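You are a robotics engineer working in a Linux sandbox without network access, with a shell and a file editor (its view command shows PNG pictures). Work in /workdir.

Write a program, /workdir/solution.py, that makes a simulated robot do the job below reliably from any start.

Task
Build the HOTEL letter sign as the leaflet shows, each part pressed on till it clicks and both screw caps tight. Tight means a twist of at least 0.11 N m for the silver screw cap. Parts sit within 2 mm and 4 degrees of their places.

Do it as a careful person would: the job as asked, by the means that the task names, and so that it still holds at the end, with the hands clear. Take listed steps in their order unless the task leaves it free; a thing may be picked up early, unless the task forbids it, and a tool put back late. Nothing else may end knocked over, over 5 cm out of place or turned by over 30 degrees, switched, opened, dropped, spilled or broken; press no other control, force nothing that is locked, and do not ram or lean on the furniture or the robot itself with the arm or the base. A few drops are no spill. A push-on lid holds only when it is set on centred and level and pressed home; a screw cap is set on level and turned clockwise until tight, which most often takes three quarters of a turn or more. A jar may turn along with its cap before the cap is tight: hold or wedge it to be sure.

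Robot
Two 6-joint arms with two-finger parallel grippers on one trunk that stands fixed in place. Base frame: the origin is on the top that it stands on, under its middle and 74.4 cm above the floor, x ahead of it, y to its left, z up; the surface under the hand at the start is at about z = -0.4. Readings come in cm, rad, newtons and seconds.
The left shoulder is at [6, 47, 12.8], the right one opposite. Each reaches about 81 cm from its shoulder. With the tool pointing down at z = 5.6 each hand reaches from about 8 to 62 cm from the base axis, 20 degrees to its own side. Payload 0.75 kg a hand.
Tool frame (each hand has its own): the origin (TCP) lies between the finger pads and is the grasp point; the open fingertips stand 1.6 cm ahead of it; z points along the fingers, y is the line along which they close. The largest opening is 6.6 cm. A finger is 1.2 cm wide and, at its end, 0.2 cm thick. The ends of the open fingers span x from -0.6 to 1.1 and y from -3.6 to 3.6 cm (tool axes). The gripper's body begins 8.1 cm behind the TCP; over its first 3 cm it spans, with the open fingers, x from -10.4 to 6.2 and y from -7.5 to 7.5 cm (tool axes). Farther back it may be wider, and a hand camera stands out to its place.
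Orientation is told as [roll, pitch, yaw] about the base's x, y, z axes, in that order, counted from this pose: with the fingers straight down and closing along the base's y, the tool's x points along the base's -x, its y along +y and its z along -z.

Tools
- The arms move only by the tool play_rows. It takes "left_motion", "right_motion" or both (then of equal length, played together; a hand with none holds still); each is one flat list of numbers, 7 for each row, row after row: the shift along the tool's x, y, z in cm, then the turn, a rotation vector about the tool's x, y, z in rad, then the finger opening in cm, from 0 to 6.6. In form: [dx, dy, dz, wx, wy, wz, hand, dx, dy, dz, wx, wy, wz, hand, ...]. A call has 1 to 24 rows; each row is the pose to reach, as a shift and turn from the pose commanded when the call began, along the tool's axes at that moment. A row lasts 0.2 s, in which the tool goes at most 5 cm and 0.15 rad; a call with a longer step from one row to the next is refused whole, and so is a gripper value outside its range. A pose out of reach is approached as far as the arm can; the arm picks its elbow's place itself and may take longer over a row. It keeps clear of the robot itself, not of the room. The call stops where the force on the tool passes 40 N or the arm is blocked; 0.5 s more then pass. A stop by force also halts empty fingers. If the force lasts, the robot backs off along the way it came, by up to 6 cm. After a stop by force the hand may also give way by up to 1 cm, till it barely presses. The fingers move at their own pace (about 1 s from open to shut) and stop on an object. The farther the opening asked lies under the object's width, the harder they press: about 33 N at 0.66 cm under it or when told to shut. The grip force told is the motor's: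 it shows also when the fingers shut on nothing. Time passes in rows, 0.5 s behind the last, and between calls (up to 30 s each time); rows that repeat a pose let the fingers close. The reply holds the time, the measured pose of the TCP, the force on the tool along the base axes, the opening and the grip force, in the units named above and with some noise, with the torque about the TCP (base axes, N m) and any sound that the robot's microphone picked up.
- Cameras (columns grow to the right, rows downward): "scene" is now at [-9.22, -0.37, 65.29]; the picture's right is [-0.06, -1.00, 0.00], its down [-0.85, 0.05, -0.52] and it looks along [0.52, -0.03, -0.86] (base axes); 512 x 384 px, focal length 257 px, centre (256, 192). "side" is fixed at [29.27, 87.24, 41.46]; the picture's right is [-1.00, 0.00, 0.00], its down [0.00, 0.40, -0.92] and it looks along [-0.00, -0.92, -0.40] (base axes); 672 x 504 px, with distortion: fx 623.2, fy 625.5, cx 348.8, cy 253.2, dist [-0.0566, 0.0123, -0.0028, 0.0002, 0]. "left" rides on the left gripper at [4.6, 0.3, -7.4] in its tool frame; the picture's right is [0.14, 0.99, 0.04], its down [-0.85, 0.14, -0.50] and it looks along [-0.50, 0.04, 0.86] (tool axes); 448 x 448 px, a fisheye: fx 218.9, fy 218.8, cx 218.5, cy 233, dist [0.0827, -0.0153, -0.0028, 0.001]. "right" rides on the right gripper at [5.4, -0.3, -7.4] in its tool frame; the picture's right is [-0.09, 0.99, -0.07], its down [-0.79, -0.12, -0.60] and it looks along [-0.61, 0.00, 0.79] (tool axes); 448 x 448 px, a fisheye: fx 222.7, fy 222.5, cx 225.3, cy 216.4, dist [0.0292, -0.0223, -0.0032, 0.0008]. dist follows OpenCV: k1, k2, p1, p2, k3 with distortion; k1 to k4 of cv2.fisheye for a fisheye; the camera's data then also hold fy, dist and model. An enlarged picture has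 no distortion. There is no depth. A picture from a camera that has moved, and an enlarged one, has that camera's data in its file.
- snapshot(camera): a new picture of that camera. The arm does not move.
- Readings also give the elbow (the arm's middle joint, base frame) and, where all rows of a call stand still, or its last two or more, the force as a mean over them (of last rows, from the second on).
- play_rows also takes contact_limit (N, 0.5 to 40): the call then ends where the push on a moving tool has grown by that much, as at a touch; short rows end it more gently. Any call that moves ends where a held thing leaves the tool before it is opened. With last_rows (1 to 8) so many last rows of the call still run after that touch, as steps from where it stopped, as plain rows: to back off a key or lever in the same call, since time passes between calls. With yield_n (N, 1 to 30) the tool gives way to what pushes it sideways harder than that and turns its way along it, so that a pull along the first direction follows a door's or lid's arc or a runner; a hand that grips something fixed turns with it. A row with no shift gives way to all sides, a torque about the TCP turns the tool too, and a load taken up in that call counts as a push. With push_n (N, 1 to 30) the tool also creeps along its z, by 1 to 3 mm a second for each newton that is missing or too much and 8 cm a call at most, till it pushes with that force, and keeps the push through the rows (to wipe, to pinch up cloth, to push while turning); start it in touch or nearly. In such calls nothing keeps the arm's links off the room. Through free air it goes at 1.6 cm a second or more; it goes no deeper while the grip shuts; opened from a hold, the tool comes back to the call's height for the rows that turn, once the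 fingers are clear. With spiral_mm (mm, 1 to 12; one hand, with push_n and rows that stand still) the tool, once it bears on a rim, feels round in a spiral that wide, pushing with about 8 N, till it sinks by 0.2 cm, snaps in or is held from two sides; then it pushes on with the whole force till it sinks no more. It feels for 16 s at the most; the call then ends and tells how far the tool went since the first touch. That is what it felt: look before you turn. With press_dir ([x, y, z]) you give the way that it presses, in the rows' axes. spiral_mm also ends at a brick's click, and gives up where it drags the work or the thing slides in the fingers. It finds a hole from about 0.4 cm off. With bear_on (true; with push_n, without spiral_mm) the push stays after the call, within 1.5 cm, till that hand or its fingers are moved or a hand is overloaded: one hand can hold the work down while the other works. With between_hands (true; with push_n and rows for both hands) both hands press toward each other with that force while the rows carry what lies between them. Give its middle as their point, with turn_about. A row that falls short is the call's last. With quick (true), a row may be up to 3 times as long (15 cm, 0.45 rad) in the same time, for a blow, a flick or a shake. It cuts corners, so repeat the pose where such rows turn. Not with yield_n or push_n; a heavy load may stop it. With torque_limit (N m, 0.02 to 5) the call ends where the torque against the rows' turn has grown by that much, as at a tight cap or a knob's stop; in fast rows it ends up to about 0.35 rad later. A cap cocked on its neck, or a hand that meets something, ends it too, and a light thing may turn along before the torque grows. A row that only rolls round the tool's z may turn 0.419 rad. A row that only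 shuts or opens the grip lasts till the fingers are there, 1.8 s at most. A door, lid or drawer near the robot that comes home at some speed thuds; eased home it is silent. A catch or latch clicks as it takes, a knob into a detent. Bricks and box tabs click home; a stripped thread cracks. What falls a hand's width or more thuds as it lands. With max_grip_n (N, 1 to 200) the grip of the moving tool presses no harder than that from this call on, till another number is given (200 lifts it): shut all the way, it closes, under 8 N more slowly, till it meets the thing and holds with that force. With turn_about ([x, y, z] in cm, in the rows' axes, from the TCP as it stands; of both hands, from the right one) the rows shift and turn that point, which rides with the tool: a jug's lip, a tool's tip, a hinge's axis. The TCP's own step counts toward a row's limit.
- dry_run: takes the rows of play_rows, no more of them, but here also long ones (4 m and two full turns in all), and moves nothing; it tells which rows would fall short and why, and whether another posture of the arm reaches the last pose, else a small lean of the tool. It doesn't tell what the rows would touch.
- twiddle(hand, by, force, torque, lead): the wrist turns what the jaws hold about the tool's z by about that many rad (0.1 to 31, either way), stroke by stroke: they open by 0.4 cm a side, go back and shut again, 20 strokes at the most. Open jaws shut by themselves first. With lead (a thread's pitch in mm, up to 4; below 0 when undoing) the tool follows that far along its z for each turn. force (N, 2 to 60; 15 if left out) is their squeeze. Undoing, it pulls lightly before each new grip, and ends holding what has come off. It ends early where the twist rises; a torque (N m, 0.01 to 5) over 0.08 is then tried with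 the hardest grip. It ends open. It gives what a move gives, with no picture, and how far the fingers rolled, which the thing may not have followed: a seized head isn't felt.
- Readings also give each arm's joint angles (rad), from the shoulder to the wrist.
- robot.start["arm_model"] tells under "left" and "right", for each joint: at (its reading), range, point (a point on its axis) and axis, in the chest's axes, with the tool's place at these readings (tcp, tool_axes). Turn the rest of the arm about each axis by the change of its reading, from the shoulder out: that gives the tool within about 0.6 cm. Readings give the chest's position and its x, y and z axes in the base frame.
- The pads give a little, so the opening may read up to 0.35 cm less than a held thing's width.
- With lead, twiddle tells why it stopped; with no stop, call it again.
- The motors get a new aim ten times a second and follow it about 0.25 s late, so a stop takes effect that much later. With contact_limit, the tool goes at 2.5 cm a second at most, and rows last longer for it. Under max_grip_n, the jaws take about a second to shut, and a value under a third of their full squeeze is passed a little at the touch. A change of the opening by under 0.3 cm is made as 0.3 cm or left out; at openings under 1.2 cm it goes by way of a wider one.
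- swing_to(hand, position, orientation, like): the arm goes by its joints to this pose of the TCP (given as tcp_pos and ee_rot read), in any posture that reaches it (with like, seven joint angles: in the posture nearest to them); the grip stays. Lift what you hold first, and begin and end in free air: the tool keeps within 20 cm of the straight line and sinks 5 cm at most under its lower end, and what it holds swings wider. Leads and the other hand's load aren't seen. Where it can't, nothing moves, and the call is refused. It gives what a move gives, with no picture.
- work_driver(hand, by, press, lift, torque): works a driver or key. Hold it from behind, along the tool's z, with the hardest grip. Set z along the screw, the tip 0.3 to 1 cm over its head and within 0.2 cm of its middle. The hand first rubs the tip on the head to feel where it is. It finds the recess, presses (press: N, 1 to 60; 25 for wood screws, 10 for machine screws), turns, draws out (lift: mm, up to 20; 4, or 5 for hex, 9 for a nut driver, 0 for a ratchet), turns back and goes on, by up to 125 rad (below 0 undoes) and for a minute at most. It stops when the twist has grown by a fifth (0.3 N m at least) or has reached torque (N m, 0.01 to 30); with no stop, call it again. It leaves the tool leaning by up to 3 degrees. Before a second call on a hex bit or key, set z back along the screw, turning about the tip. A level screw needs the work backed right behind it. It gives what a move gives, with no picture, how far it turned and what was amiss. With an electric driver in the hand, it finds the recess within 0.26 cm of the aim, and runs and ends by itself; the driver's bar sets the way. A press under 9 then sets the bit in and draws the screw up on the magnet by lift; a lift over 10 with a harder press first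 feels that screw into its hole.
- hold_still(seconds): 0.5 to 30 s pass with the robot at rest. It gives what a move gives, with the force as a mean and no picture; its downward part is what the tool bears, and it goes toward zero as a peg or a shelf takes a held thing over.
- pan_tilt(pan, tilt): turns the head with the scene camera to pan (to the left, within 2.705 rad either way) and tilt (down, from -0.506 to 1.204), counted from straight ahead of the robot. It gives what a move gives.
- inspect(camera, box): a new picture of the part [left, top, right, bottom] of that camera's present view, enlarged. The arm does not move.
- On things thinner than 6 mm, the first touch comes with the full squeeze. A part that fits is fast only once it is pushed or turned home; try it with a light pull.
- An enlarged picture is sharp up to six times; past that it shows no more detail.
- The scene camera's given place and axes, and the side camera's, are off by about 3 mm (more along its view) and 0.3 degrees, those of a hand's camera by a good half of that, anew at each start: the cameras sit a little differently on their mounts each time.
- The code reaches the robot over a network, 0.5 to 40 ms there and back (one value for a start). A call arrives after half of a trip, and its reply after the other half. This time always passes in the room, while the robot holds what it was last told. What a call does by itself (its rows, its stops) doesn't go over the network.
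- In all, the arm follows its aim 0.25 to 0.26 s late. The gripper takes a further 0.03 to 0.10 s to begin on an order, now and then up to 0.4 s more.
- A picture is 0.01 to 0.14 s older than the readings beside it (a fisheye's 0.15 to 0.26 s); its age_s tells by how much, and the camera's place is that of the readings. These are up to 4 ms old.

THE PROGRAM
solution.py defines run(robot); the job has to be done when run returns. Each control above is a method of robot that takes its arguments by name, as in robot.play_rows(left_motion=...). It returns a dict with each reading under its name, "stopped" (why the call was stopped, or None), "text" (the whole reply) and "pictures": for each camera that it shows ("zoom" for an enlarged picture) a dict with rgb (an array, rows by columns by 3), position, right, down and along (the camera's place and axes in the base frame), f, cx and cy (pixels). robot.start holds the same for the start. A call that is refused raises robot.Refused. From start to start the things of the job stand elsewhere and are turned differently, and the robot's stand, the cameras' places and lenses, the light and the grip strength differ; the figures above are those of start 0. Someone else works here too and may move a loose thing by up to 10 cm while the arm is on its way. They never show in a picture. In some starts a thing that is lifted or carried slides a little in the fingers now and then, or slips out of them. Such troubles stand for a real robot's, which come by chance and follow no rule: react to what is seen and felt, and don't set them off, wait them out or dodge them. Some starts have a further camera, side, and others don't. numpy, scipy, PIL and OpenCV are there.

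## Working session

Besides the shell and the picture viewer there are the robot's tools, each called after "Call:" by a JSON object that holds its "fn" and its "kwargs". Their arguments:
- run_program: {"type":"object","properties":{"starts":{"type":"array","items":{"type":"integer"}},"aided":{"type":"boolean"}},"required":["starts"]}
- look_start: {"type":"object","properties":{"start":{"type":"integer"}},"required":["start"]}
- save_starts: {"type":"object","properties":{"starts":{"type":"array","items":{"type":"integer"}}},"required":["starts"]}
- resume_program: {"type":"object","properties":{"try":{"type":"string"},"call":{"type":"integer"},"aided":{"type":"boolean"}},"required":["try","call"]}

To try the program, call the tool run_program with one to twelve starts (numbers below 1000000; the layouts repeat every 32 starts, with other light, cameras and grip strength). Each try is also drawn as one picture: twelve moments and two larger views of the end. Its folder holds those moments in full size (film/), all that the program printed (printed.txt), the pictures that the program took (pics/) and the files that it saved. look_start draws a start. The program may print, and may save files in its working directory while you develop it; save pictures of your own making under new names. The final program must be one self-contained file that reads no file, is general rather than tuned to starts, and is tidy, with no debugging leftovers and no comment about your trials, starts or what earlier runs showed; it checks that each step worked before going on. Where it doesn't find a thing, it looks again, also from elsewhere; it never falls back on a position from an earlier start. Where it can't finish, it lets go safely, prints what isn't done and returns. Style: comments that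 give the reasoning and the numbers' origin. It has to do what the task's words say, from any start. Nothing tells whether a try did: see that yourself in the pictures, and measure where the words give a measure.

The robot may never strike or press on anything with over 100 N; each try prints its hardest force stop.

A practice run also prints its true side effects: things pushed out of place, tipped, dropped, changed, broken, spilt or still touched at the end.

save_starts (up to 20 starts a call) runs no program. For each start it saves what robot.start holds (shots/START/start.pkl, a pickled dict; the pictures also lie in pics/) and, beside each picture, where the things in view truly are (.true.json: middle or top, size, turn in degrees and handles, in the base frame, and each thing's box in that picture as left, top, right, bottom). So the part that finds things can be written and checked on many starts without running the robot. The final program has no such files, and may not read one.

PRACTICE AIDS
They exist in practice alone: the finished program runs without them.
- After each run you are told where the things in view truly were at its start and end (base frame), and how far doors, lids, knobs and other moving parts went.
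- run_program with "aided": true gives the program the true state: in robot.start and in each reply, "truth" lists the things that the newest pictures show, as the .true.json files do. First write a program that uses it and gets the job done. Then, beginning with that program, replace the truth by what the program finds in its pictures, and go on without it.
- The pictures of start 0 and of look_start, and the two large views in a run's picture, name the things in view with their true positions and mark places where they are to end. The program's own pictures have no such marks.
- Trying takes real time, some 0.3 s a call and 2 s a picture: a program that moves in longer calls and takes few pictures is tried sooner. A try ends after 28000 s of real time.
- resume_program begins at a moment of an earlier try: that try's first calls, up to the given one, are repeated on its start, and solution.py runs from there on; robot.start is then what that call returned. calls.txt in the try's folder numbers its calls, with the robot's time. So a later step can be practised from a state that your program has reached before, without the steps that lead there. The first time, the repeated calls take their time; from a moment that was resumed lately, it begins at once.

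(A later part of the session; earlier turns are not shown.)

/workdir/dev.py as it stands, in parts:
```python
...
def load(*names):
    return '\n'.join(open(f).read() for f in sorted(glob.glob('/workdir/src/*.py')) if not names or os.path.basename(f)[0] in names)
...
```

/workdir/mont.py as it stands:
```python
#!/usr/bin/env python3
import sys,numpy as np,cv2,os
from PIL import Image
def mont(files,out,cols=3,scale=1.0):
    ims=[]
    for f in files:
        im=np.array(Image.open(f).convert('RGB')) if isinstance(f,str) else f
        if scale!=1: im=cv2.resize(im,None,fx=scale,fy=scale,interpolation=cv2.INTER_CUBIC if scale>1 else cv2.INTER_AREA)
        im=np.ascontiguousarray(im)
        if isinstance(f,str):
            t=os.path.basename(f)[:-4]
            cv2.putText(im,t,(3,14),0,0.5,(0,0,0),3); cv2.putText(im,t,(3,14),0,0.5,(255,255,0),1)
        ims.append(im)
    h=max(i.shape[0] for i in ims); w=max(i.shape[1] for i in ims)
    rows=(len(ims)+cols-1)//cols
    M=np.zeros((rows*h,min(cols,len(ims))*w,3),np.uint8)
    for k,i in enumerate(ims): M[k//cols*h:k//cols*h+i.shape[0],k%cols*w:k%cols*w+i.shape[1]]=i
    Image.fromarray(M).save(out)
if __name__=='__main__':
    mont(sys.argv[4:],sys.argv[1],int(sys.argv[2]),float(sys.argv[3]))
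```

```bash
cd /workdir && cat src/f_survey.py src/g_bench.py
```

```text
# --------------------------------------------------------------------------
# Finding things with the scene camera
# --------------------------------------------------------------------------

TABLE_Z = -0.4                                     # roughly, as the task gives it
MAT_Z = 0.8                                        # the wooden mat's thickness
BENCH = np.array([(68, 60, 3), (68, -56, 3), (4, 36, 0), (4, -36, 0), (30, 66, 0), (30, -60, 0)])
SIDES = [pose(turn=np.pi / 2 * np.array(quarters)) for quarters in  # the six ways to lie
         ((0, 0, 0), (0, 1, 0), (1, 0, 0), (0, -1, 0), (-1, 0, 0), (2, 0, 0))]


def panorama(robot):
    """Enlarged pictures of the whole bench, joined to one of about 15 px/cm."""
    robot.pan_tilt(pan=0, tilt=1.0)
    whole = View(robot.snapshot(camera="scene")["pictures"]["scene"])
    size = np.array(whole.rgb.shape[1::-1])
    tile = size / min(6, 1150 / whole.f[0])
    corners = np.clip(whole.project(BENCH), 0, size)
    low, high = corners.min(0), corners.max(0)
    lefts, tops = (np.linspace(low[k], high[k] - tile[k], int(np.ceil((high - low)[k] / tile[k])))
                   for k in (0, 1))
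    return joined([robot.inspect(camera="scene", box=[x, y, x + tile[0], y + tile[1]])
                   ["pictures"]["zoom"] for y in tops for x in lefts])


def joined(tiles):
    """The tiles share their camera and differ only in where its axis meets them."""
    centres = np.array([(tile["cx"], tile["cy"]) for tile in tiles])
    shifts = centres.max(0) - centres
    size = np.int32(shifts.max(0) + np.shape(tiles[0]["rgb"])[1::-1])
    total = 0
    for tile, shift in zip(tiles, shifts):
        rgb = np.asarray(tile["rgb"], np.float32)
        total = total + cv2.warpAffine(np.dstack([rgb, np.ones_like(rgb[..., 0])]),
                                       np.c_[np.eye(2), shift], size)
    view = View(dict(tiles[0], cx=centres[:, 0].max(), cy=centres[:, 1].max(),
                     rgb=total[..., :3] / np.maximum(total[..., 3:], 1e-6)))
    view.usable = cv2.erode(np.uint8(total[..., 3] > 0.5), np.ones((5, 5)), borderValue=0)
    return view


def find_plate(view):
    """The plate's pose and the kit's scale, or None. Also levels the view by the plate."""
    r, g, b = cv2.split(cv2.GaussianBlur(view.rgb, (0, 0), 1))
    blue = np.uint8((b > 1.25 * r) & (b > 1.15 * g))
    outlines = cv2.findContours(blue, cv2.RETR_EXTERNAL, cv2.CHAIN_APPROX_NONE)[0]
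    if not outlines:
        return None
    top = TABLE_Z + MAT_Z + SIZE["plate_z"]
    rim = view.on_level(max(outlines, key=cv2.contourArea)[:, 0], top)
    (x, y), (a, b), angle = cv2.minAreaRect(np.float32(rim[:, :2]))
    # One picture can't tell a small plate from a far one, so a plate of medium
    # size is fitted at the distance where it looks right, and then slid along
    # the line of sight, and scaled, until it lies on the mat.
    eye = view.T[:3, 3]
    middle = eye + ((x, y, top) - eye) * (2 * SIZE["plate_x"] + 0.3) / max(a, b)
    yaw = np.radians(angle if a > b else angle + 90)
    shape, fits = plate_shape().done(), []
    for turn in (0, np.pi):
        plate = Body(shape, flat(*middle, yaw + turn))
        plate.T = fit_body(view, plate, [], spread((0.3, 0.3, 0.8), 0.005, view.T)).T
        fits.append(fit_body(view, plate, [], spread(0.3, 0.01)))
    fit = max(fits, key=lambda f: f.score)
    if fit.score < 0.7:
        return None
    view.T = levelled(fit.T) @ inv(fit.T) @ view.T
    eye = view.T[:3, 3]
    scale = (top - eye[2]) / (fit.T[2, 3] - eye[2])
    return flat(*(eye + scale * (fit.T[:3, 3] - eye)), yaw_of(fit.T)), scale


def surroundings(plate, scale):
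    """Boxes round the table, the leaflet, the head's pole and the arms' feet."""
    def solid(T, *sides):
        return Body(Shape(1).box(*sides).done(), T, "room")
    table = raised(plate, -(SIZE["plate_z"] + SIZE["mat_z"]) * scale)
    leaflet = plate @ pose((0, SIZE["leaflet_y"] * scale, -1.3), (-SIZE["leaflet_lean"], 0, 0))
    x = SIZE["leaflet_x"] * scale
    things = [solid(table, -120, 120, -60, 80, -5, 0), solid(leaflet, -x, x, 0, 8, -5, 31),
              solid(pose(), -6, 5.5, -5.5, 5.5, -2, 3), solid(pose(), -12, 2.5, -3, 3, 0, 20)]
    for foot in (pose((6, 47, 0)), pose((6, -47, 0))):
        things += [solid(foot, -10.4, 10.4, -10.4, 10.4, -2, 2), solid(foot, -8, 8, -8, 8, 0, 18)]
    return things


def tints(rgb, grey):
    """How much (0 to 1) colours look like each kind of part, given the table's grey.

    In logarithms, green over blue is 0.2 to 0.4 on the mat and above 0.65 on a
    face; red over green is above 0.8 on the bar; red over blue is about 0.5 on
    the mat, -0.5 on the plate, and near 0 on what is white, grey or silver.
    """
    r, g, b = np.moveaxis(np.log((rgb + 10) / (grey + 10)), -1, 0)
    red, plain = ramp(r - g, 0.45, 0.7), ramp(np.maximum(abs(r - b), abs(r - g)), 0.38, 0.2)
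    return dict(bar=red, face=ramp(g - b, 0.42, 0.6) * (1 - red), block=plain,
                module=np.maximum(plain, ramp(g - b, 0.42, 0.6) * 0.5), cap=0.6 + 0.4 * plain)


def resting_turns(kind, letter, usual):
    """Orientations to try: on the faces a part is laid out on, or on the others."""
    first, then, step = dict(module=((0, 1), (2,), 10), bar=((0,), (), 2),
                             cap=((0,), (1,), 180 if usual else 12)).get(kind, ((0,), range(1, 6), 6))
    yaws = np.radians(np.arange(0, 360 if letter in ("T", "E", "L") else 180, step))
    return [flat(0, 0, 0, yaw) @ SIDES[i] for i in (first if usual else then) for yaw in yaws]


class Survey:
    """Searches a panorama for parts: first coarsely in a view from straight above."""

    DENSITY, TILE, MARGIN = 5, 70, 56              # px/cm; px; px, for half a bar

    def __init__(self, view, level, grey):
        self.view, self.level = view, level
        eye = view.T[:3, 3]
        # 70 x 140 cm of the table, and the margin.
        size = np.array([10, 5]) * self.TILE + 2 * self.MARGIN
        cx, cy = size / 2 + self.DENSITY * (np.array([4, 36]) - eye[1::-1])
        self.above = View(dict(rgb=np.zeros((1, 1, 3)), position=eye, right=(0, -1, 0),
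                               down=(-1, 0, 0), along=-UP, cx=cx, cy=cy,
                               f=self.DENSITY * (eye[2] - level)))
        self.floor = self.above.on_level(np.stack(np.meshgrid(*map(np.arange, size)), -1), level)
        pixels = view.project(self.floor)
        rgb = view.sample(pixels, cv2.GaussianBlur(view.rgb, (0, 0), 1.0))
        self.free = view.shows(pixels)
        self.field = edge_field(rgb, 0.5, 0.025)
        self.tints = tints(rgb, grey)

    def rule_out(self, bodies):
        """Blanks what these things hide, and their edges."""
        edges = self.above.project(visible_edges(self.view, bodies, spacing=1)[0])
        for pixel in np.int32(edges.round()):
            cv2.circle(self.field, pixel, 2, 0, -1)
        points = self.floor[self.free] + 0.1 * UP
        self.free[self.free] = ~np.concatenate([hidden(self.view.T[:3, 3], part, bodies)
                                                for part in np.array_split(points, 20)])

    def clutter(self, mat):
        """Where things lie that are too large for parts: over 3 cm wide and 90 cm2."""
        odd = (self.tints["block"] < 0.8) | (cv2.blur(norm(self.field), (11, 11)) > 0.3)
        odd &= self.free & (mat.distance(self.floor) > 1)
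        odd = cv2.morphologyEx(np.uint8(odd), cv2.MORPH_OPEN, np.ones((3 * self.DENSITY,) * 2))
        labels = cv2.connectedComponents(odd)[1]
        odd &= (np.bincount(labels.ravel()) > 90 * self.DENSITY ** 2)[labels]
        return cv2.dilate(odd, np.ones((7, 7)))

    def guesses(self, part, usual):
        """Poses at which the part's outline and colour fit, best first."""
        tint = np.where(self.free, self.tints[part.kind], 0.3).astype(np.float32)
        field = self.field * self.free[..., None]
        n, found = self.TILE, []
        maps = np.stack([field[..., 0], field[..., 1], tint])
        windows = np.lib.stride_tricks.sliding_window_view(maps, (n, n), (1, 2))
        busy = (tint > 0.7) & (norm(field) > 0.15)
        turns = resting_turns(part.kind, part.letter, usual)
        for top, left in itertools.product(*(range(self.MARGIN, side - self.MARGIN, n)
                                             for side in tint.shape)):
            if busy[top - 10:top + n + 10, left - 10:left + n + 10].sum() < 10:
                continue
            middle = np.array([left, top]) + n // 2
            poses, scores = [], []
            for turn in turns:
                height = self.level - apply(turn, part.shape.points)[:, 2].min()
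                poses.append(pose(self.above.on_level(middle, height)) @ turn)
                layers, spots, weights = self._template(part.at(poses[-1]))
                spots = spots - n // 2
                scores.append(np.tensordot(weights, windows[layers, spots[:, 1], spots[:, 0]], 1))
            which, best = np.argmax(scores, 0), np.max(scores, 0)
            for row, column in np.argwhere(best == cv2.dilate(best, np.ones((9, 9)))):
                found.append((best[row, column], (left + column, top + row), poses[which[row, column]]))
        found.sort(key=lambda guess: -guess[0])
        kept = []
        for _, pixel, T in found[:120]:
            T = pose(self.above.on_level(pixel, T[2, 3]), T[:3, :3])
            if all(norm(gap(T, other)) > 0.8 for other in kept):
                kept.append(T)
        return kept

    def _template(self, body):
        shape, R, points = body.shape, body.T[:3, :3], body.points()
        front = np.einsum("nfi,ni->nf", shape.normals @ R.T, self.above.T[:3, 3] - points) > 0
        keep = np.flatnonzero((front[:, 0] != front[:, 1]) | front.all(1) & (shape.kinds == OUTER))
        keep = keep[np.linspace(0, len(keep) - 1, 60).astype(int)]
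        pixels, along = in_picture(self.above, points[keep], unit(shape.tangents[keep] @ R.T))
        inside = self.above.project(apply(body.T, shape.core[:16]))
        return (np.repeat([0, 1, 2], [60, 60, len(inside)]),
                np.int32(np.vstack([pixels, pixels, inside]).round()),
                np.float32(np.r_[doubled(along).T.ravel() / 60, np.ones(len(inside)) / len(inside)]))


# --------------------------------------------------------------------------
# What is known about the bench
# --------------------------------------------------------------------------

KIT = ([("bar", "")] + [(kind, letter) for kind in ("block", "face") for letter in "EHOTL"]
       + [("module", "")] * 5 + [("cap", "")] * 2)  # in the order of search: least mistakable first


def rolled(T, quarters):
    """A module's or bar's pose, turned about its long axis."""
    return T @ pose(turn=(0, quarters * np.pi / 2, 0))


class Bench:
    """The plate, its surroundings, and the loose and the seated parts."""

    def __init__(self, view, plate, scale):
        self.scale, self.shapes = scale, kit_shapes(scale)
        self.plate = Body(self.shapes["plate", ""], plate, "plate")
        self.mat = Body(self.shapes["mat", ""], plate, "mat")
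        self.room = surroundings(plate, scale)
        self.loose, self.seated = [], []
        self.level = plate[2, 3] - SIZE["plate_z"] * scale
        self.grey = np.median(view.sample(view.project(np.linspace((9, -30, 0), (9, 30, 0), 60))), 0)
        self.floor = Relief(-9, [self.mat] + self.room).heights
        self.cluttered = 0
        survey = self.search(view, KIT[:11])
        pixels = survey.above.project(Relief.points(self.level))
        self.cluttered = survey.above.sample(pixels, survey.clutter(self.mat))

    def sign(self):
        return [self.plate] + self.seated

    def things(self, but=None):
        return [body for body in self.sign() + self.loose if body is not but]

    def relief(self, but=None):
        """What a hand has to clear. Other people's things are taken to be 4 cm high."""
        return Relief(self.floor + 4 * self.cluttered, self.things(but))

    def missing(self):
        keys = list(KIT)
        for part in self.loose + self.seated:
            keys.remove((part.kind, part.letter))
        return keys

    def review(self, view):
        """Checks in a new panorama where everything is, and forgets what isn't there."""
        fit = fit_body(view, self.plate, self.things(self.plate), spread((0.3, 0.3, 0.01), (1e-4, 1e-4, 0.01)))
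        if fit.score > 0.7:
            for body in self.sign()[::-1]:
                body.T = fit.T @ inv(self.plate.T) @ body.T
        found = [self.find_again(view, part) for part in self.loose]
        self.loose = apart([pair for pair in found if pair[1] > least_score(pair[0])], 0)

    def find_again(self, view, part):
        others = self.things(part)
        return self.identify(view, part, others, Relief(self.floor, others), 0.25, 0.07)

    def search(self, view, keys):
        """Looks for the missing parts in a picture."""
        survey = Survey(view, self.level, self.grey)
        survey.rule_out(self.things() + [self.mat] + self.room)
        survey.free &= Relief(self.cluttered, []).under(survey.floor) == 0
        for usual, key in itertools.product((True, False), dict.fromkeys(keys)):
            count = self.missing().count(key)
            if not count:
                continue
            part, others, found = Body(self.shapes[key], None, *key), self.things(), []
            ground = Relief(self.floor, others)
            for T in survey.guesses(part, usual)[:100 if part.kind == "module" else 8]:
                found.append(self.identify(view, part.at(T), others, ground, 0.25, 0.07))
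                if len(apart(found, 0.8)) == count:
                    break
            new = apart(found, least_score(part))[:count]
            self.loose += new
            if new:
                survey.rule_out(new)
        return survey

    def identify(self, view, part, others, ground, shift, turn):
        """Fits a part near where it is thought to lie, and settles which way up it is.
        Gives the part as found and a score from 0 to 1."""
        def fitted(T):
            return fit_resting(view, part.at(T), others, ground, shift, turn)

        fit, leds = fitted(part.T), part.leds
        if part.kind == "bar":
            fit = max(fit, fitted(rolled(fit.T, 1)), key=lambda f: f.score)
        if part.kind == "module":
            leds = seen_leds(view, part.at(fit.T), others, self.scale)
            # Unless seen otherwise, the LEDs are not underneath: that way it would rock.
            quarters = np.argmax(leds - [0.7 * (rolled(fit.T, k)[2, 2] < -0.7) for k in range(4)])
            if quarters:
                fit, leds = fitted(rolled(fit.T, quarters)), np.roll(leds, -quarters)
        part = part.at(fit.T)
        part.leds = leds
        core = apply(part.T, part.shape.core)
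        pixels = view.project(core[~hidden(view.T[:3, 3], core, others)])
        tint = tints(view.sample(pixels[view.shows(pixels)]), self.grey)[part.kind]
        return part, fit.score * ramp(tint.sum() / (len(tint) + 1), 0.2, 0.6) * ramp(fit.count, 5, 20)


def least_score(part):
    """Parts score over 0.8 and chance under 0.65, but a cap mirrors the ground and shows faintly."""
    return 0.45 if part.kind == "cap" else 0.68


def apart(found, least):
    """Of (part, score) pairs, the good parts that don't overlap a better one, best first."""
    parts = []
    for part, score in sorted(found, key=lambda pair: -pair[1]):
        if score > least and all(other.distance(part.points()).min() > -0.2
                                 and norm(gap(other.T, part.T)[:3]) > 1 for other in parts):
            parts.append(part)
    return parts


def seen_leds(view, module, others, scale):
    """Updates what is known of a module's faces. The LEDs are yellower than what is on
    either side of them: by a factor of e seen from the front, still by 5 % seen edge on."""
    eye, leds = view.T[:3, 3], module.leds.copy()
    spots = scale * np.array([(x, side * SIZE["led_y"] + y, SIZE["module_z"] / 2 + 0.06)
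                              for side in (-1, 1) for y in (-0.6, -0.12, 0.12, 0.6)
                              for x in (-0.15, 0, 0.15)])
    for k in range(4):
        T = rolled(module.T, k)
        points = apply(T, spots)
        pixels = view.project(points)
        clear = (view.shows(pixels) & ~hidden(eye, points, others)).reshape(2, -1).all(1)
        r, g, b = np.log(view.sample(pixels).reshape(2, 4, 3, 3).mean(2) + 10).T
        if clear.any():
            yellow = ([-0.5, 0.5, 0.5, -0.5] @ ((r + g) / 2 - b))[clear].min()
            facing = T[:3, 2] @ unit(eye - points.mean(0))
            if yellow > 0.035 + 0.3 * max(facing, 0):
                leds[k] += ramp(facing, -0.12, 0.2) * (1 - leds[k])
            else:
                leds[k] -= ramp(facing, 0, 0.3) * (1 + leds[k])
    return leds


def fit_resting(view, body, others, ground, shift, turn):
    """Fits a part that lies on something, level or tipped over an edge.

    A picture tells distance poorly, so the part is slid along the line of
    sight until it touches the ground.
    """
    def outline(T):
        # Shrunk a little, so that what merely stands beside it doesn't count.
        arms = body.shape.points[::2] @ T[:3, :3].T
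        return arms - 0.2 * unit(arms * [1, 1, 0])

    def grounded(T):
        ways = np.arange(-3, 6, 0.02)[:, None] * (T - view.T)[:3, 3] / (T - view.T)[2, 3]
        points = T[:3, 3] + outline(T) + ways[:, None]
        return pose(ways[((ground.under(points) > points[..., 2]).sum(1) <= 1).argmax()]) @ T

    T = grounded(levelled(body.T))
    arms = outline(T)
    heights = ground.under(T[:3, 3] + arms)
    fit = fit_body(view, body.at(T), others, spread((shift, shift, 0.01), (0.003, 0.003, turn)))
    if np.ptp(heights) > 0.2:
        # It takes the slope that lets its centre of mass lie lowest; that is near its middle.
        slopes = np.mgrid[-0.6:0.61:0.03, -0.6:0.61:0.03].reshape(2, -1).T
        middle = (heights - arms[:, 2] - slopes @ arms[:, :2].T).max(1)
        for a, b in {tuple(slopes[np.argmin(middle + slopes @ arm[:2] * 0.3)]) for arm in arms[::9]}:
            if np.hypot(a, b) > 0.05:
                tipped = fit_body(view, body.at(grounded(moved(T, np.r_[0, 0, 0, b, -a, 0]))), others,
                                  spread((shift, shift, 0.01), (0.05, 0.05, turn)))
                tipped.score -= 0.02
                fit = max(fit, tipped, key=lambda f: f.score)
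    fit.T = grounded(fit.T)
    return fit
```

```bash
cd /workdir && ls runs | tail -12; ./lg 013_start0 | head -40; ./crop 013_start0 7 8 9 10 11 12
```

```text
008_start8
009_start3
009_start8
010_start3
010_start8
011_start5
011_start8
012_start0
012_start24
013_start0
013_start1
013_start24
 6 #1 SURVEY missing [] scale .954 [23.95 -3.12 1.5]
 6 MOVE bar right [48.18 -16.46 1.28] -> [19.39 -3.52 1.87] seat lean 10 10 w 1.15 cost 2.1 wall 29
 29 calibrated right True #4 look .88/936 [-.61 .45 -.34]
 34 #5 look .90/718 [-.03 -.3 -.36] part .93 [.03 -.02 -0 -0 -0 -0] 
 45 #6 look .89/496 [.1 .04 0] took .94 w 1.04 miss [.12 .1 -.13]
 48 #7 look .93/298 [-.05 .12 -0] hold .93/99 [.07 -.01 -.11 -0 .01 -0] w 1.04
 51 #8 look .96/275 [.02 .03 -.1] hold .91/97 [.06 0 -.05 -0 0 -0] w 1.04
 59 lower [-.04 .13 .6 0 0 -0] [-.01 .17 .46 0 0 -0] [-.7 -3.7 11.2]
 64 push 0 [-.04 .69 .4 .01 0 -0] [19.27 -2.57 2.02] [-.9 2.3 10.3]
 66 #9 look .96/319 [.02 -.06 -0] hold .94/101 [.07 -.01 -.05 -0 -.03 -0] w 1.04
 71 lower [.03 .01 .61 .01 -0 0] [-.02 0 .46 -0 0 0] [-1.4 -5.9 11.2]
 75 push 0 [-.07 .19 .4 .01 .01 -0] [19.27 -3 1.97] [-2.3 -1.4 8.2]
 80 #10 look .95/278 [-.01 .06 -.01] hold .93/101 [.07 -0 -.07 -0 -.03 0] w 1.02
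 85 lower [-.03 .07 .61 .01 -0 -0] [-.05 .05 .44 0 0 0] [-2.4 -3.8 9.7]
 89 push 0 [-.05 .23 .39 .01 .01 -0] [19.28 -2.9 1.89] [.0 1.1 9.4]
 92 #11 look .93/374 [.01 -.02 -.02] hold .97/110 [.11 0 -0 -0 -.04 -0] w 1.02
 96 lower [.03 .03 .53 0 -0 0] [-.02 .04 .4 -0 0 -0] [-1.0 -3.9 10.7]
 101 push 0 [-.03 .26 .35 0 .01 0] [19.29 -2.77 1.85] [-2.5 -2.7 11.6]
 101 MISHAP the part doesn't go in
 109 #12 look .94/247 [-.02 .17 -.11] hold .96/110 [.11 .01 -.09 -0 -.05 .01] w 1.02
 114 lower [-.9 -2.2 8.1]
 122 #13 SURVEY missing [] scale .954 [23.9 -3.1 1.5]
 122 MOVE bar right [21.85 -6.3 2.33] -> [19.33 -3.5 1.87] seat lean 0 0 w 1.15 cost .1 wall 209
 130 #14 look .93/843 [-.1 -.04 .04] part .97 [-.05 -.02 0 -0 -0 -0] 
 137 #15 look .90/631 [-0 .05 -.07] took .94 w 1.02 miss [.08 -.02 -.11]
 138 #16 look .93/397 [.12 .03 -.06] hold .95/115 [.16 -.01 -.09 -.01 -.01 0] w 1.02
 141 #17 look .94/245 [-.05 .04 .05] hold .96/117 [.11 -0 -.1 -0 .01 -0] w 1.02
 150 lower [.08 .38 .61 .01 -0 -0] [.02 .24 .3 .01 -.01 -0] [-1.4 -5.0 6.0]
 154 push 0 [-.14 .2 .26 .01 -.01 -0] [19.45 -3.45 1.83] [.3 -1.6 5.0]
 157 #18 look .93/243 [-.12 -.04 -.01] hold .97/119 [.13 0 .01 -0 -.02 -.01] w 1.04
 161 lower [.04 -.01 .65 -0 -0 0] [.03 -.08 .39 0 -0 0] [-.8 -2.9 9.5]
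 166 push 0 [.05 -.23 .35 0 -.01 -0] [19.22 -2.9 1.92] [-.8 -1.1 6.5]
 168 #19 look .94/244 [-.01 .02 .04] hold .90/113 [.12 -0 -.06 -0 -.05 0] w 1.04
 177 lower [.01 -.08 .69 -.01 0 0] [-0 .01 .47 -0 -0 0] [-.9 -2.8 11.1]
 182 push 0 [.05 -.17 .39 -0 -0 -0] [19.23 -2.86 1.88] [-.4 .7 13.5]
 184 #20 look .95/321 [0 -.02 .02] hold .95/120 [.05 -.01 -.09 -0 -.05 -.01] w 1.02
 193 lower [.04 -.09 .62 -.01 -0 0] [.02 -.02 .56 -0 -0 0] [-.9 -1.0 11.0]
 197 push 0 [.03 -.31 .49 -0 -.01 -0] [19.22 -2.69 1.87] [-.5 2.7 10.6]
 197 MISHAP the part doesn't go in
 201 #21 look .92/305 [-.02 -.09 -0] hold .96/129 [.08 .01 .01 -0 -.07 0] w 1.02
```

View /workdir/v/a.png

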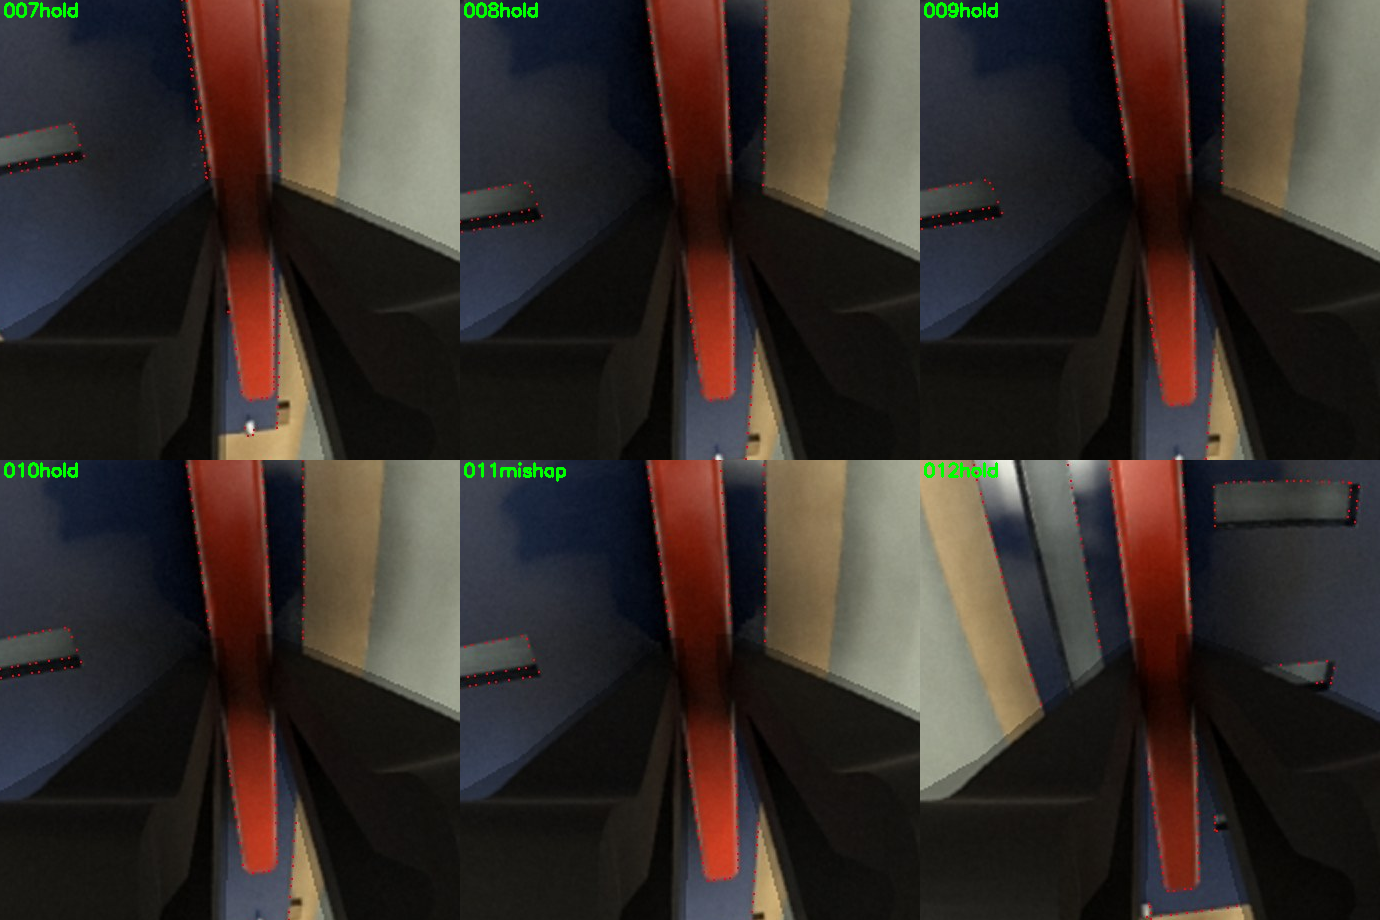

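```bash
cd /workdir && ls runs/013_start0/*.jpg | head -30; python3 mont.py v/a.png 2 0.85 runs/013_start0/005sight.jpg runs/013_start0/007hold.jpg runs/013_start0/009hold.jpg runs/013_start0/018hold.jpg
```

```text
runs/013_start0/001survey.jpg
runs/013_start0/005sight.jpg
runs/013_start0/007hold.jpg
runs/013_start0/008hold.jpg
runs/013_start0/009hold.jpg
runs/013_start0/010hold.jpg
runs/013_start0/011hold.jpg
runs/013_start0/011mishap.jpg
runs/013_start0/012hold.jpg
runs/013_start0/013survey.jpg
runs/013_start0/014sight.jpg
runs/013_start0/016hold.jpg
runs/013_start0/017hold.jpg
runs/013_start0/018hold.jpg
runs/013_start0/019hold.jpg
runs/013_start0/020hold.jpg
runs/013_start0/020mishap.jpg
runs/013_start0/021hold.jpg
runs/013_start0/022survey.jpg
runs/013_start0/026sight.jpg
runs/013_start0/028hold.jpg
runs/013_start0/029hold.jpg
runs/013_start0/030hold.jpg
runs/013_start0/031hold.jpg
runs/013_start0/032hold.jpg
runs/013_start0/032mishap.jpg
runs/013_start0/033survey.jpg
```

View /workdir/v/a.png

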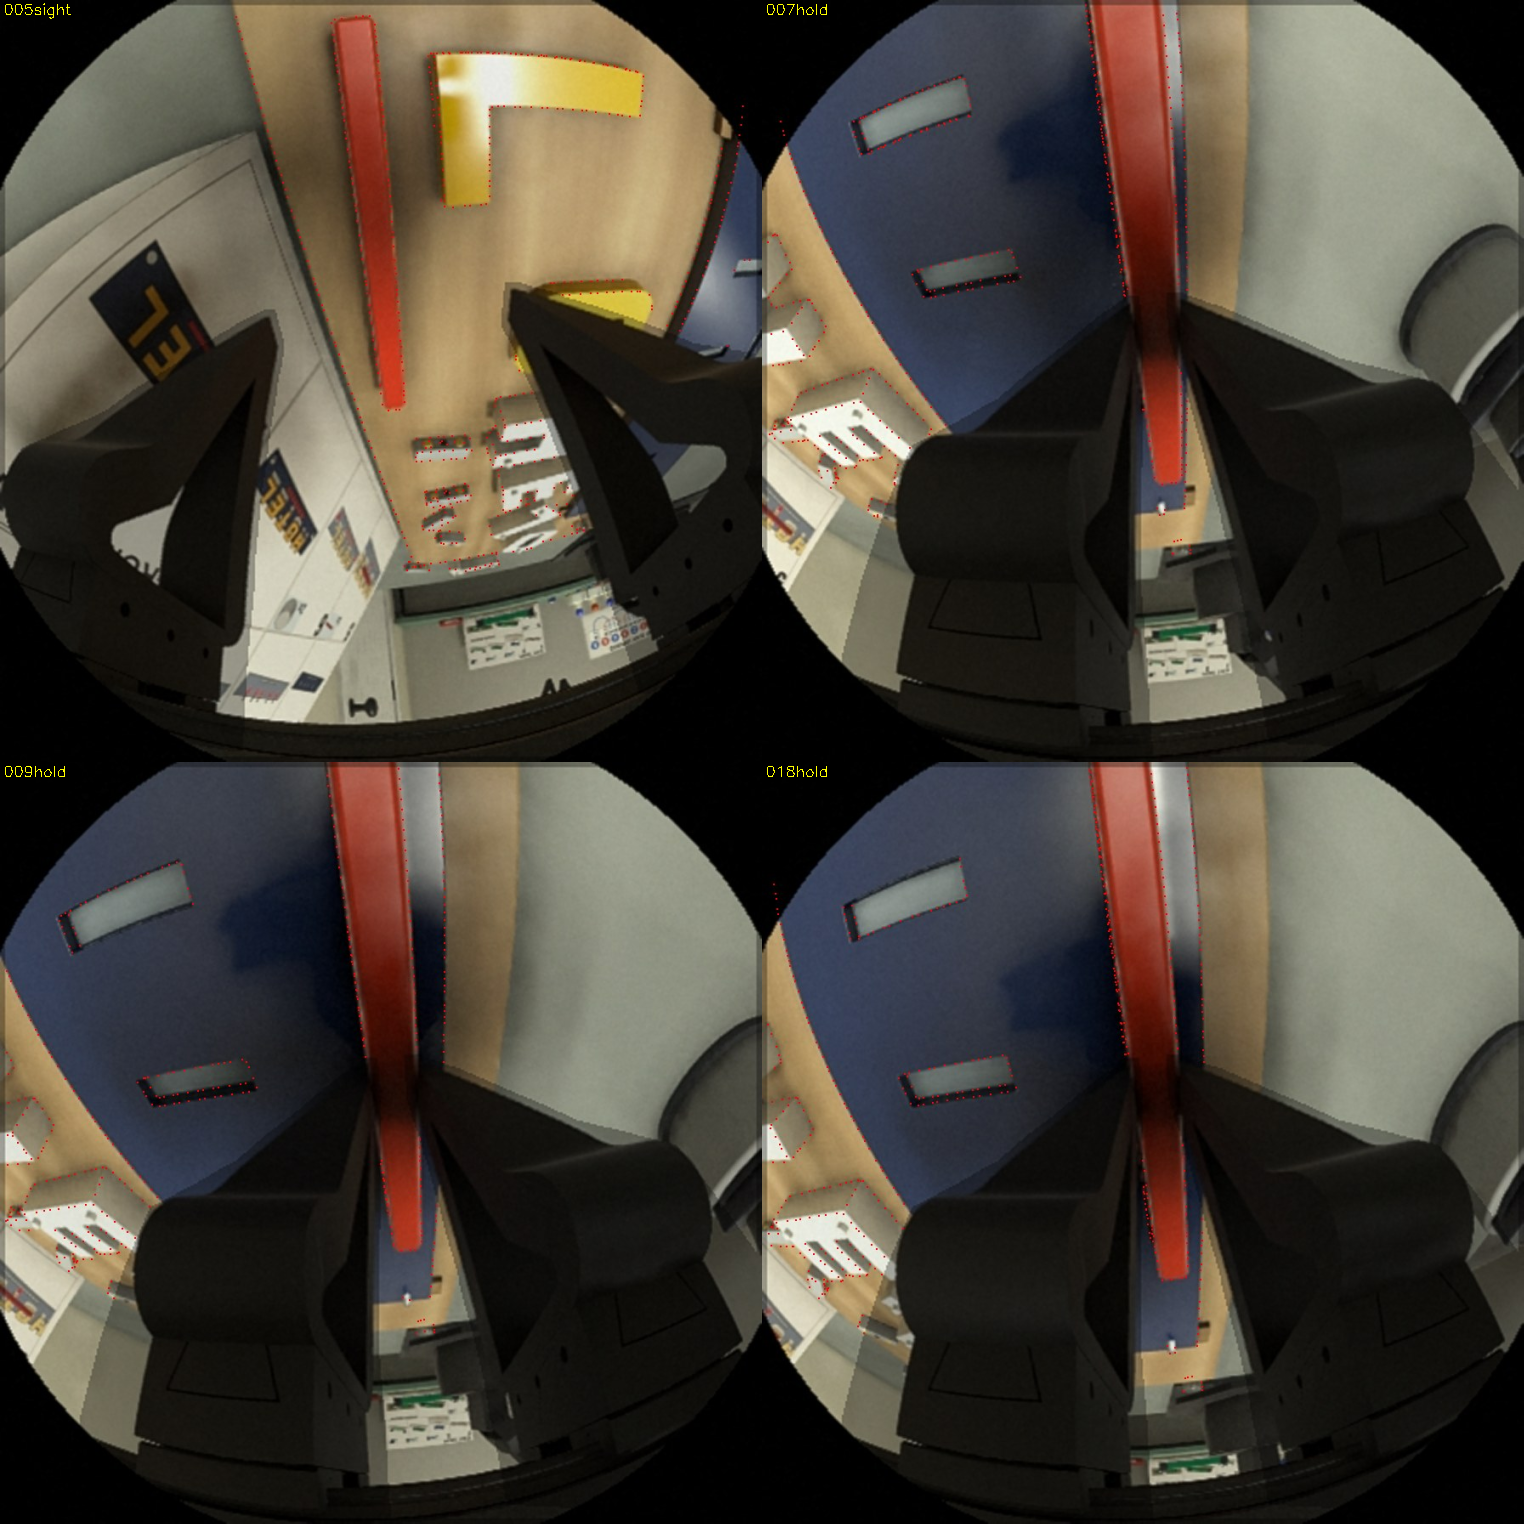

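```bash
cd /workdir && ls runs/013_start1/*sight.jpg runs/013_start24/*sight.jpg; ls runs/013_start1/pics | head -50; python3 - <<'E'
import json,glob
for s in (0,1,3,4,19,20,24,25,30,31):
    fs=glob.glob('shots/%d/pics/*scene*.true.json'%s)
    if not fs: continue
    d=json.load(open(fs[0]))
    L=d if isinstance(d,list) else d.get('things',d)
    for t in L:
        if 'bar' in str(t.get('name')): print(s,t)
E
```

```text
runs/013_start1/005sight.jpg
runs/013_start1/008sight.jpg
runs/013_start1/009sight.jpg
runs/013_start1/012sight.jpg
runs/013_start1/013sight.jpg
runs/013_start1/016sight.jpg
runs/013_start1/017sight.jpg
runs/013_start1/020sight.jpg
runs/013_start1/023sight.jpg
runs/013_start24/005sight.jpg
runs/013_start24/008sight.jpg
runs/013_start24/011sight.jpg
runs/013_start24/016sight.jpg
000_left.json
000_left.png
000_right.json
000_right.png
000_scene.json
000_scene.png
000_side.json
000_side.png
002_left.json
002_left.png
004_right.json
004_right.png
009_scene.json
009_scene.png
010_zoom.json
010_zoom.png
011_zoom.json
011_zoom.png
012_zoom.json
012_zoom.png
013_zoom.json
013_zoom.png
014_zoom.json
014_zoom.png
015_zoom.json
015_zoom.png
016_zoom.json
016_zoom.png
017_zoom.json
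017_zoom.png
018_zoom.json
018_zoom.png
019_zoom.json
019_zoom.png
020_zoom.json
020_zoom.png
021_zoom.json
021_zoom.png
024_right.json
024_right.png
025_right.json
025_right.png
027_right.json
027_right.png
030_right.json
030_right.png
032_right.json
032_right.png
035_right.json
035_right.png
0 {'name': 'red light bar', 'centre': [48.6, -16.6, 1.2], 'size': [17.1, 1.1, 1.6], 'yaw': 91.0, 'tilt': 0, 'foot_top_z': [0.4, 2.0], 'box': [269, 137, 321, 145]}
1 {'name': 'red light bar', 'centre': [51.2, -21.4, 1.0], 'size': [17.3, 1.2, 1.6], 'yaw': -94.0, 'tilt': 90, 'foot_top_z': [0.4, 1.6], 'box': [258, 134, 310, 143]}
3 {'name': 'red light bar', 'centre': [47.6, -9.4, 0.7], 'size': [17.1, 1.1, 1.6], 'yaw': -87.0, 'tilt': 90, 'foot_top_z': [0.1, 1.3], 'box': [276, 175, 318, 181]}
4 {'name': 'red light bar', 'centre': [50.8, -18.3, 1.3], 'size': [16.7, 1.1, 1.6], 'yaw': -80.0, 'tilt': 90, 'foot_top_z': [0.7, 1.9], 'box': [280, 171, 324, 182]}
19 {'name': 'red light bar', 'centre': [48.7, -15.8, 1.4], 'size': [17.7, 1.2, 1.7], 'yaw': 84.0, 'tilt': 90, 'foot_top_z': [0.8, 2.0], 'box': [294, 183, 337, 194]}
20 {'name': 'red light bar', 'centre': [45.8, -16.2, 0.9], 'size': [17.2, 1.1, 1.6], 'yaw': 97.0, 'tilt': 90, 'foot_top_z': [0.3, 1.5], 'box': [261, 113, 315, 127]}
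24 {'name': 'red light bar', 'centre': [51.8, -19.7, 0.5], 'size': [16.9, 1.1, 1.6], 'yaw': 98.0, 'tilt': 90, 'foot_top_z': [-0.1, 1.0], 'box': [240, 139, 276, 153]}
25 {'name': 'red light bar', 'centre': [45.4, -11.1, 0.7], 'size': [18.0, 1.2, 1.7], 'yaw': -85.0, 'tilt': 90, 'foot_top_z': [0.1, 1.3], 'box': [282, 176, 338, 182]}
30 {'name': 'red light bar', 'centre': [50.6, -25.8, 1.0], 'size': [17.7, 1.2, 1.7], 'yaw': -82.0, 'tilt': 90, 'foot_top_z': [0.4, 1.6], 'box': [275, 179, 311, 190]}
31 {'name': 'red light bar', 'centre': [47.9, -16.5, 1.2], 'size': [17.1, 1.1, 1.6], 'yaw': -80.0, 'tilt': 90, 'foot_top_z': [0.7, 1.8], 'box': [271, 195, 310, 205]}
```

```bash
cd /workdir && python3 - <<'E'
import cv2,numpy as np,glob
from mont import mont
ims=[]
for f in ['013_start0/pics/032_right.png','013_start0/pics/035_right.png','013_start1/pics/032_right.png','013_start1/pics/035_right.png','013_start24/pics/032_right.png','013_start24/pics/030_right.png']:
    g=glob.glob('runs/'+f)
    if not g: print('no',f); continue
    im=cv2.imread(g[0])[...,::-1][0:280,130:330]
    ims.append(cv2.resize(im,None,fx=2.4,fy=2.4,interpolation=cv2.INTER_CUBIC))
mont(ims,'v/a.png',3,1)
E
```

```text
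no 013_start0/pics/032_right.png
```

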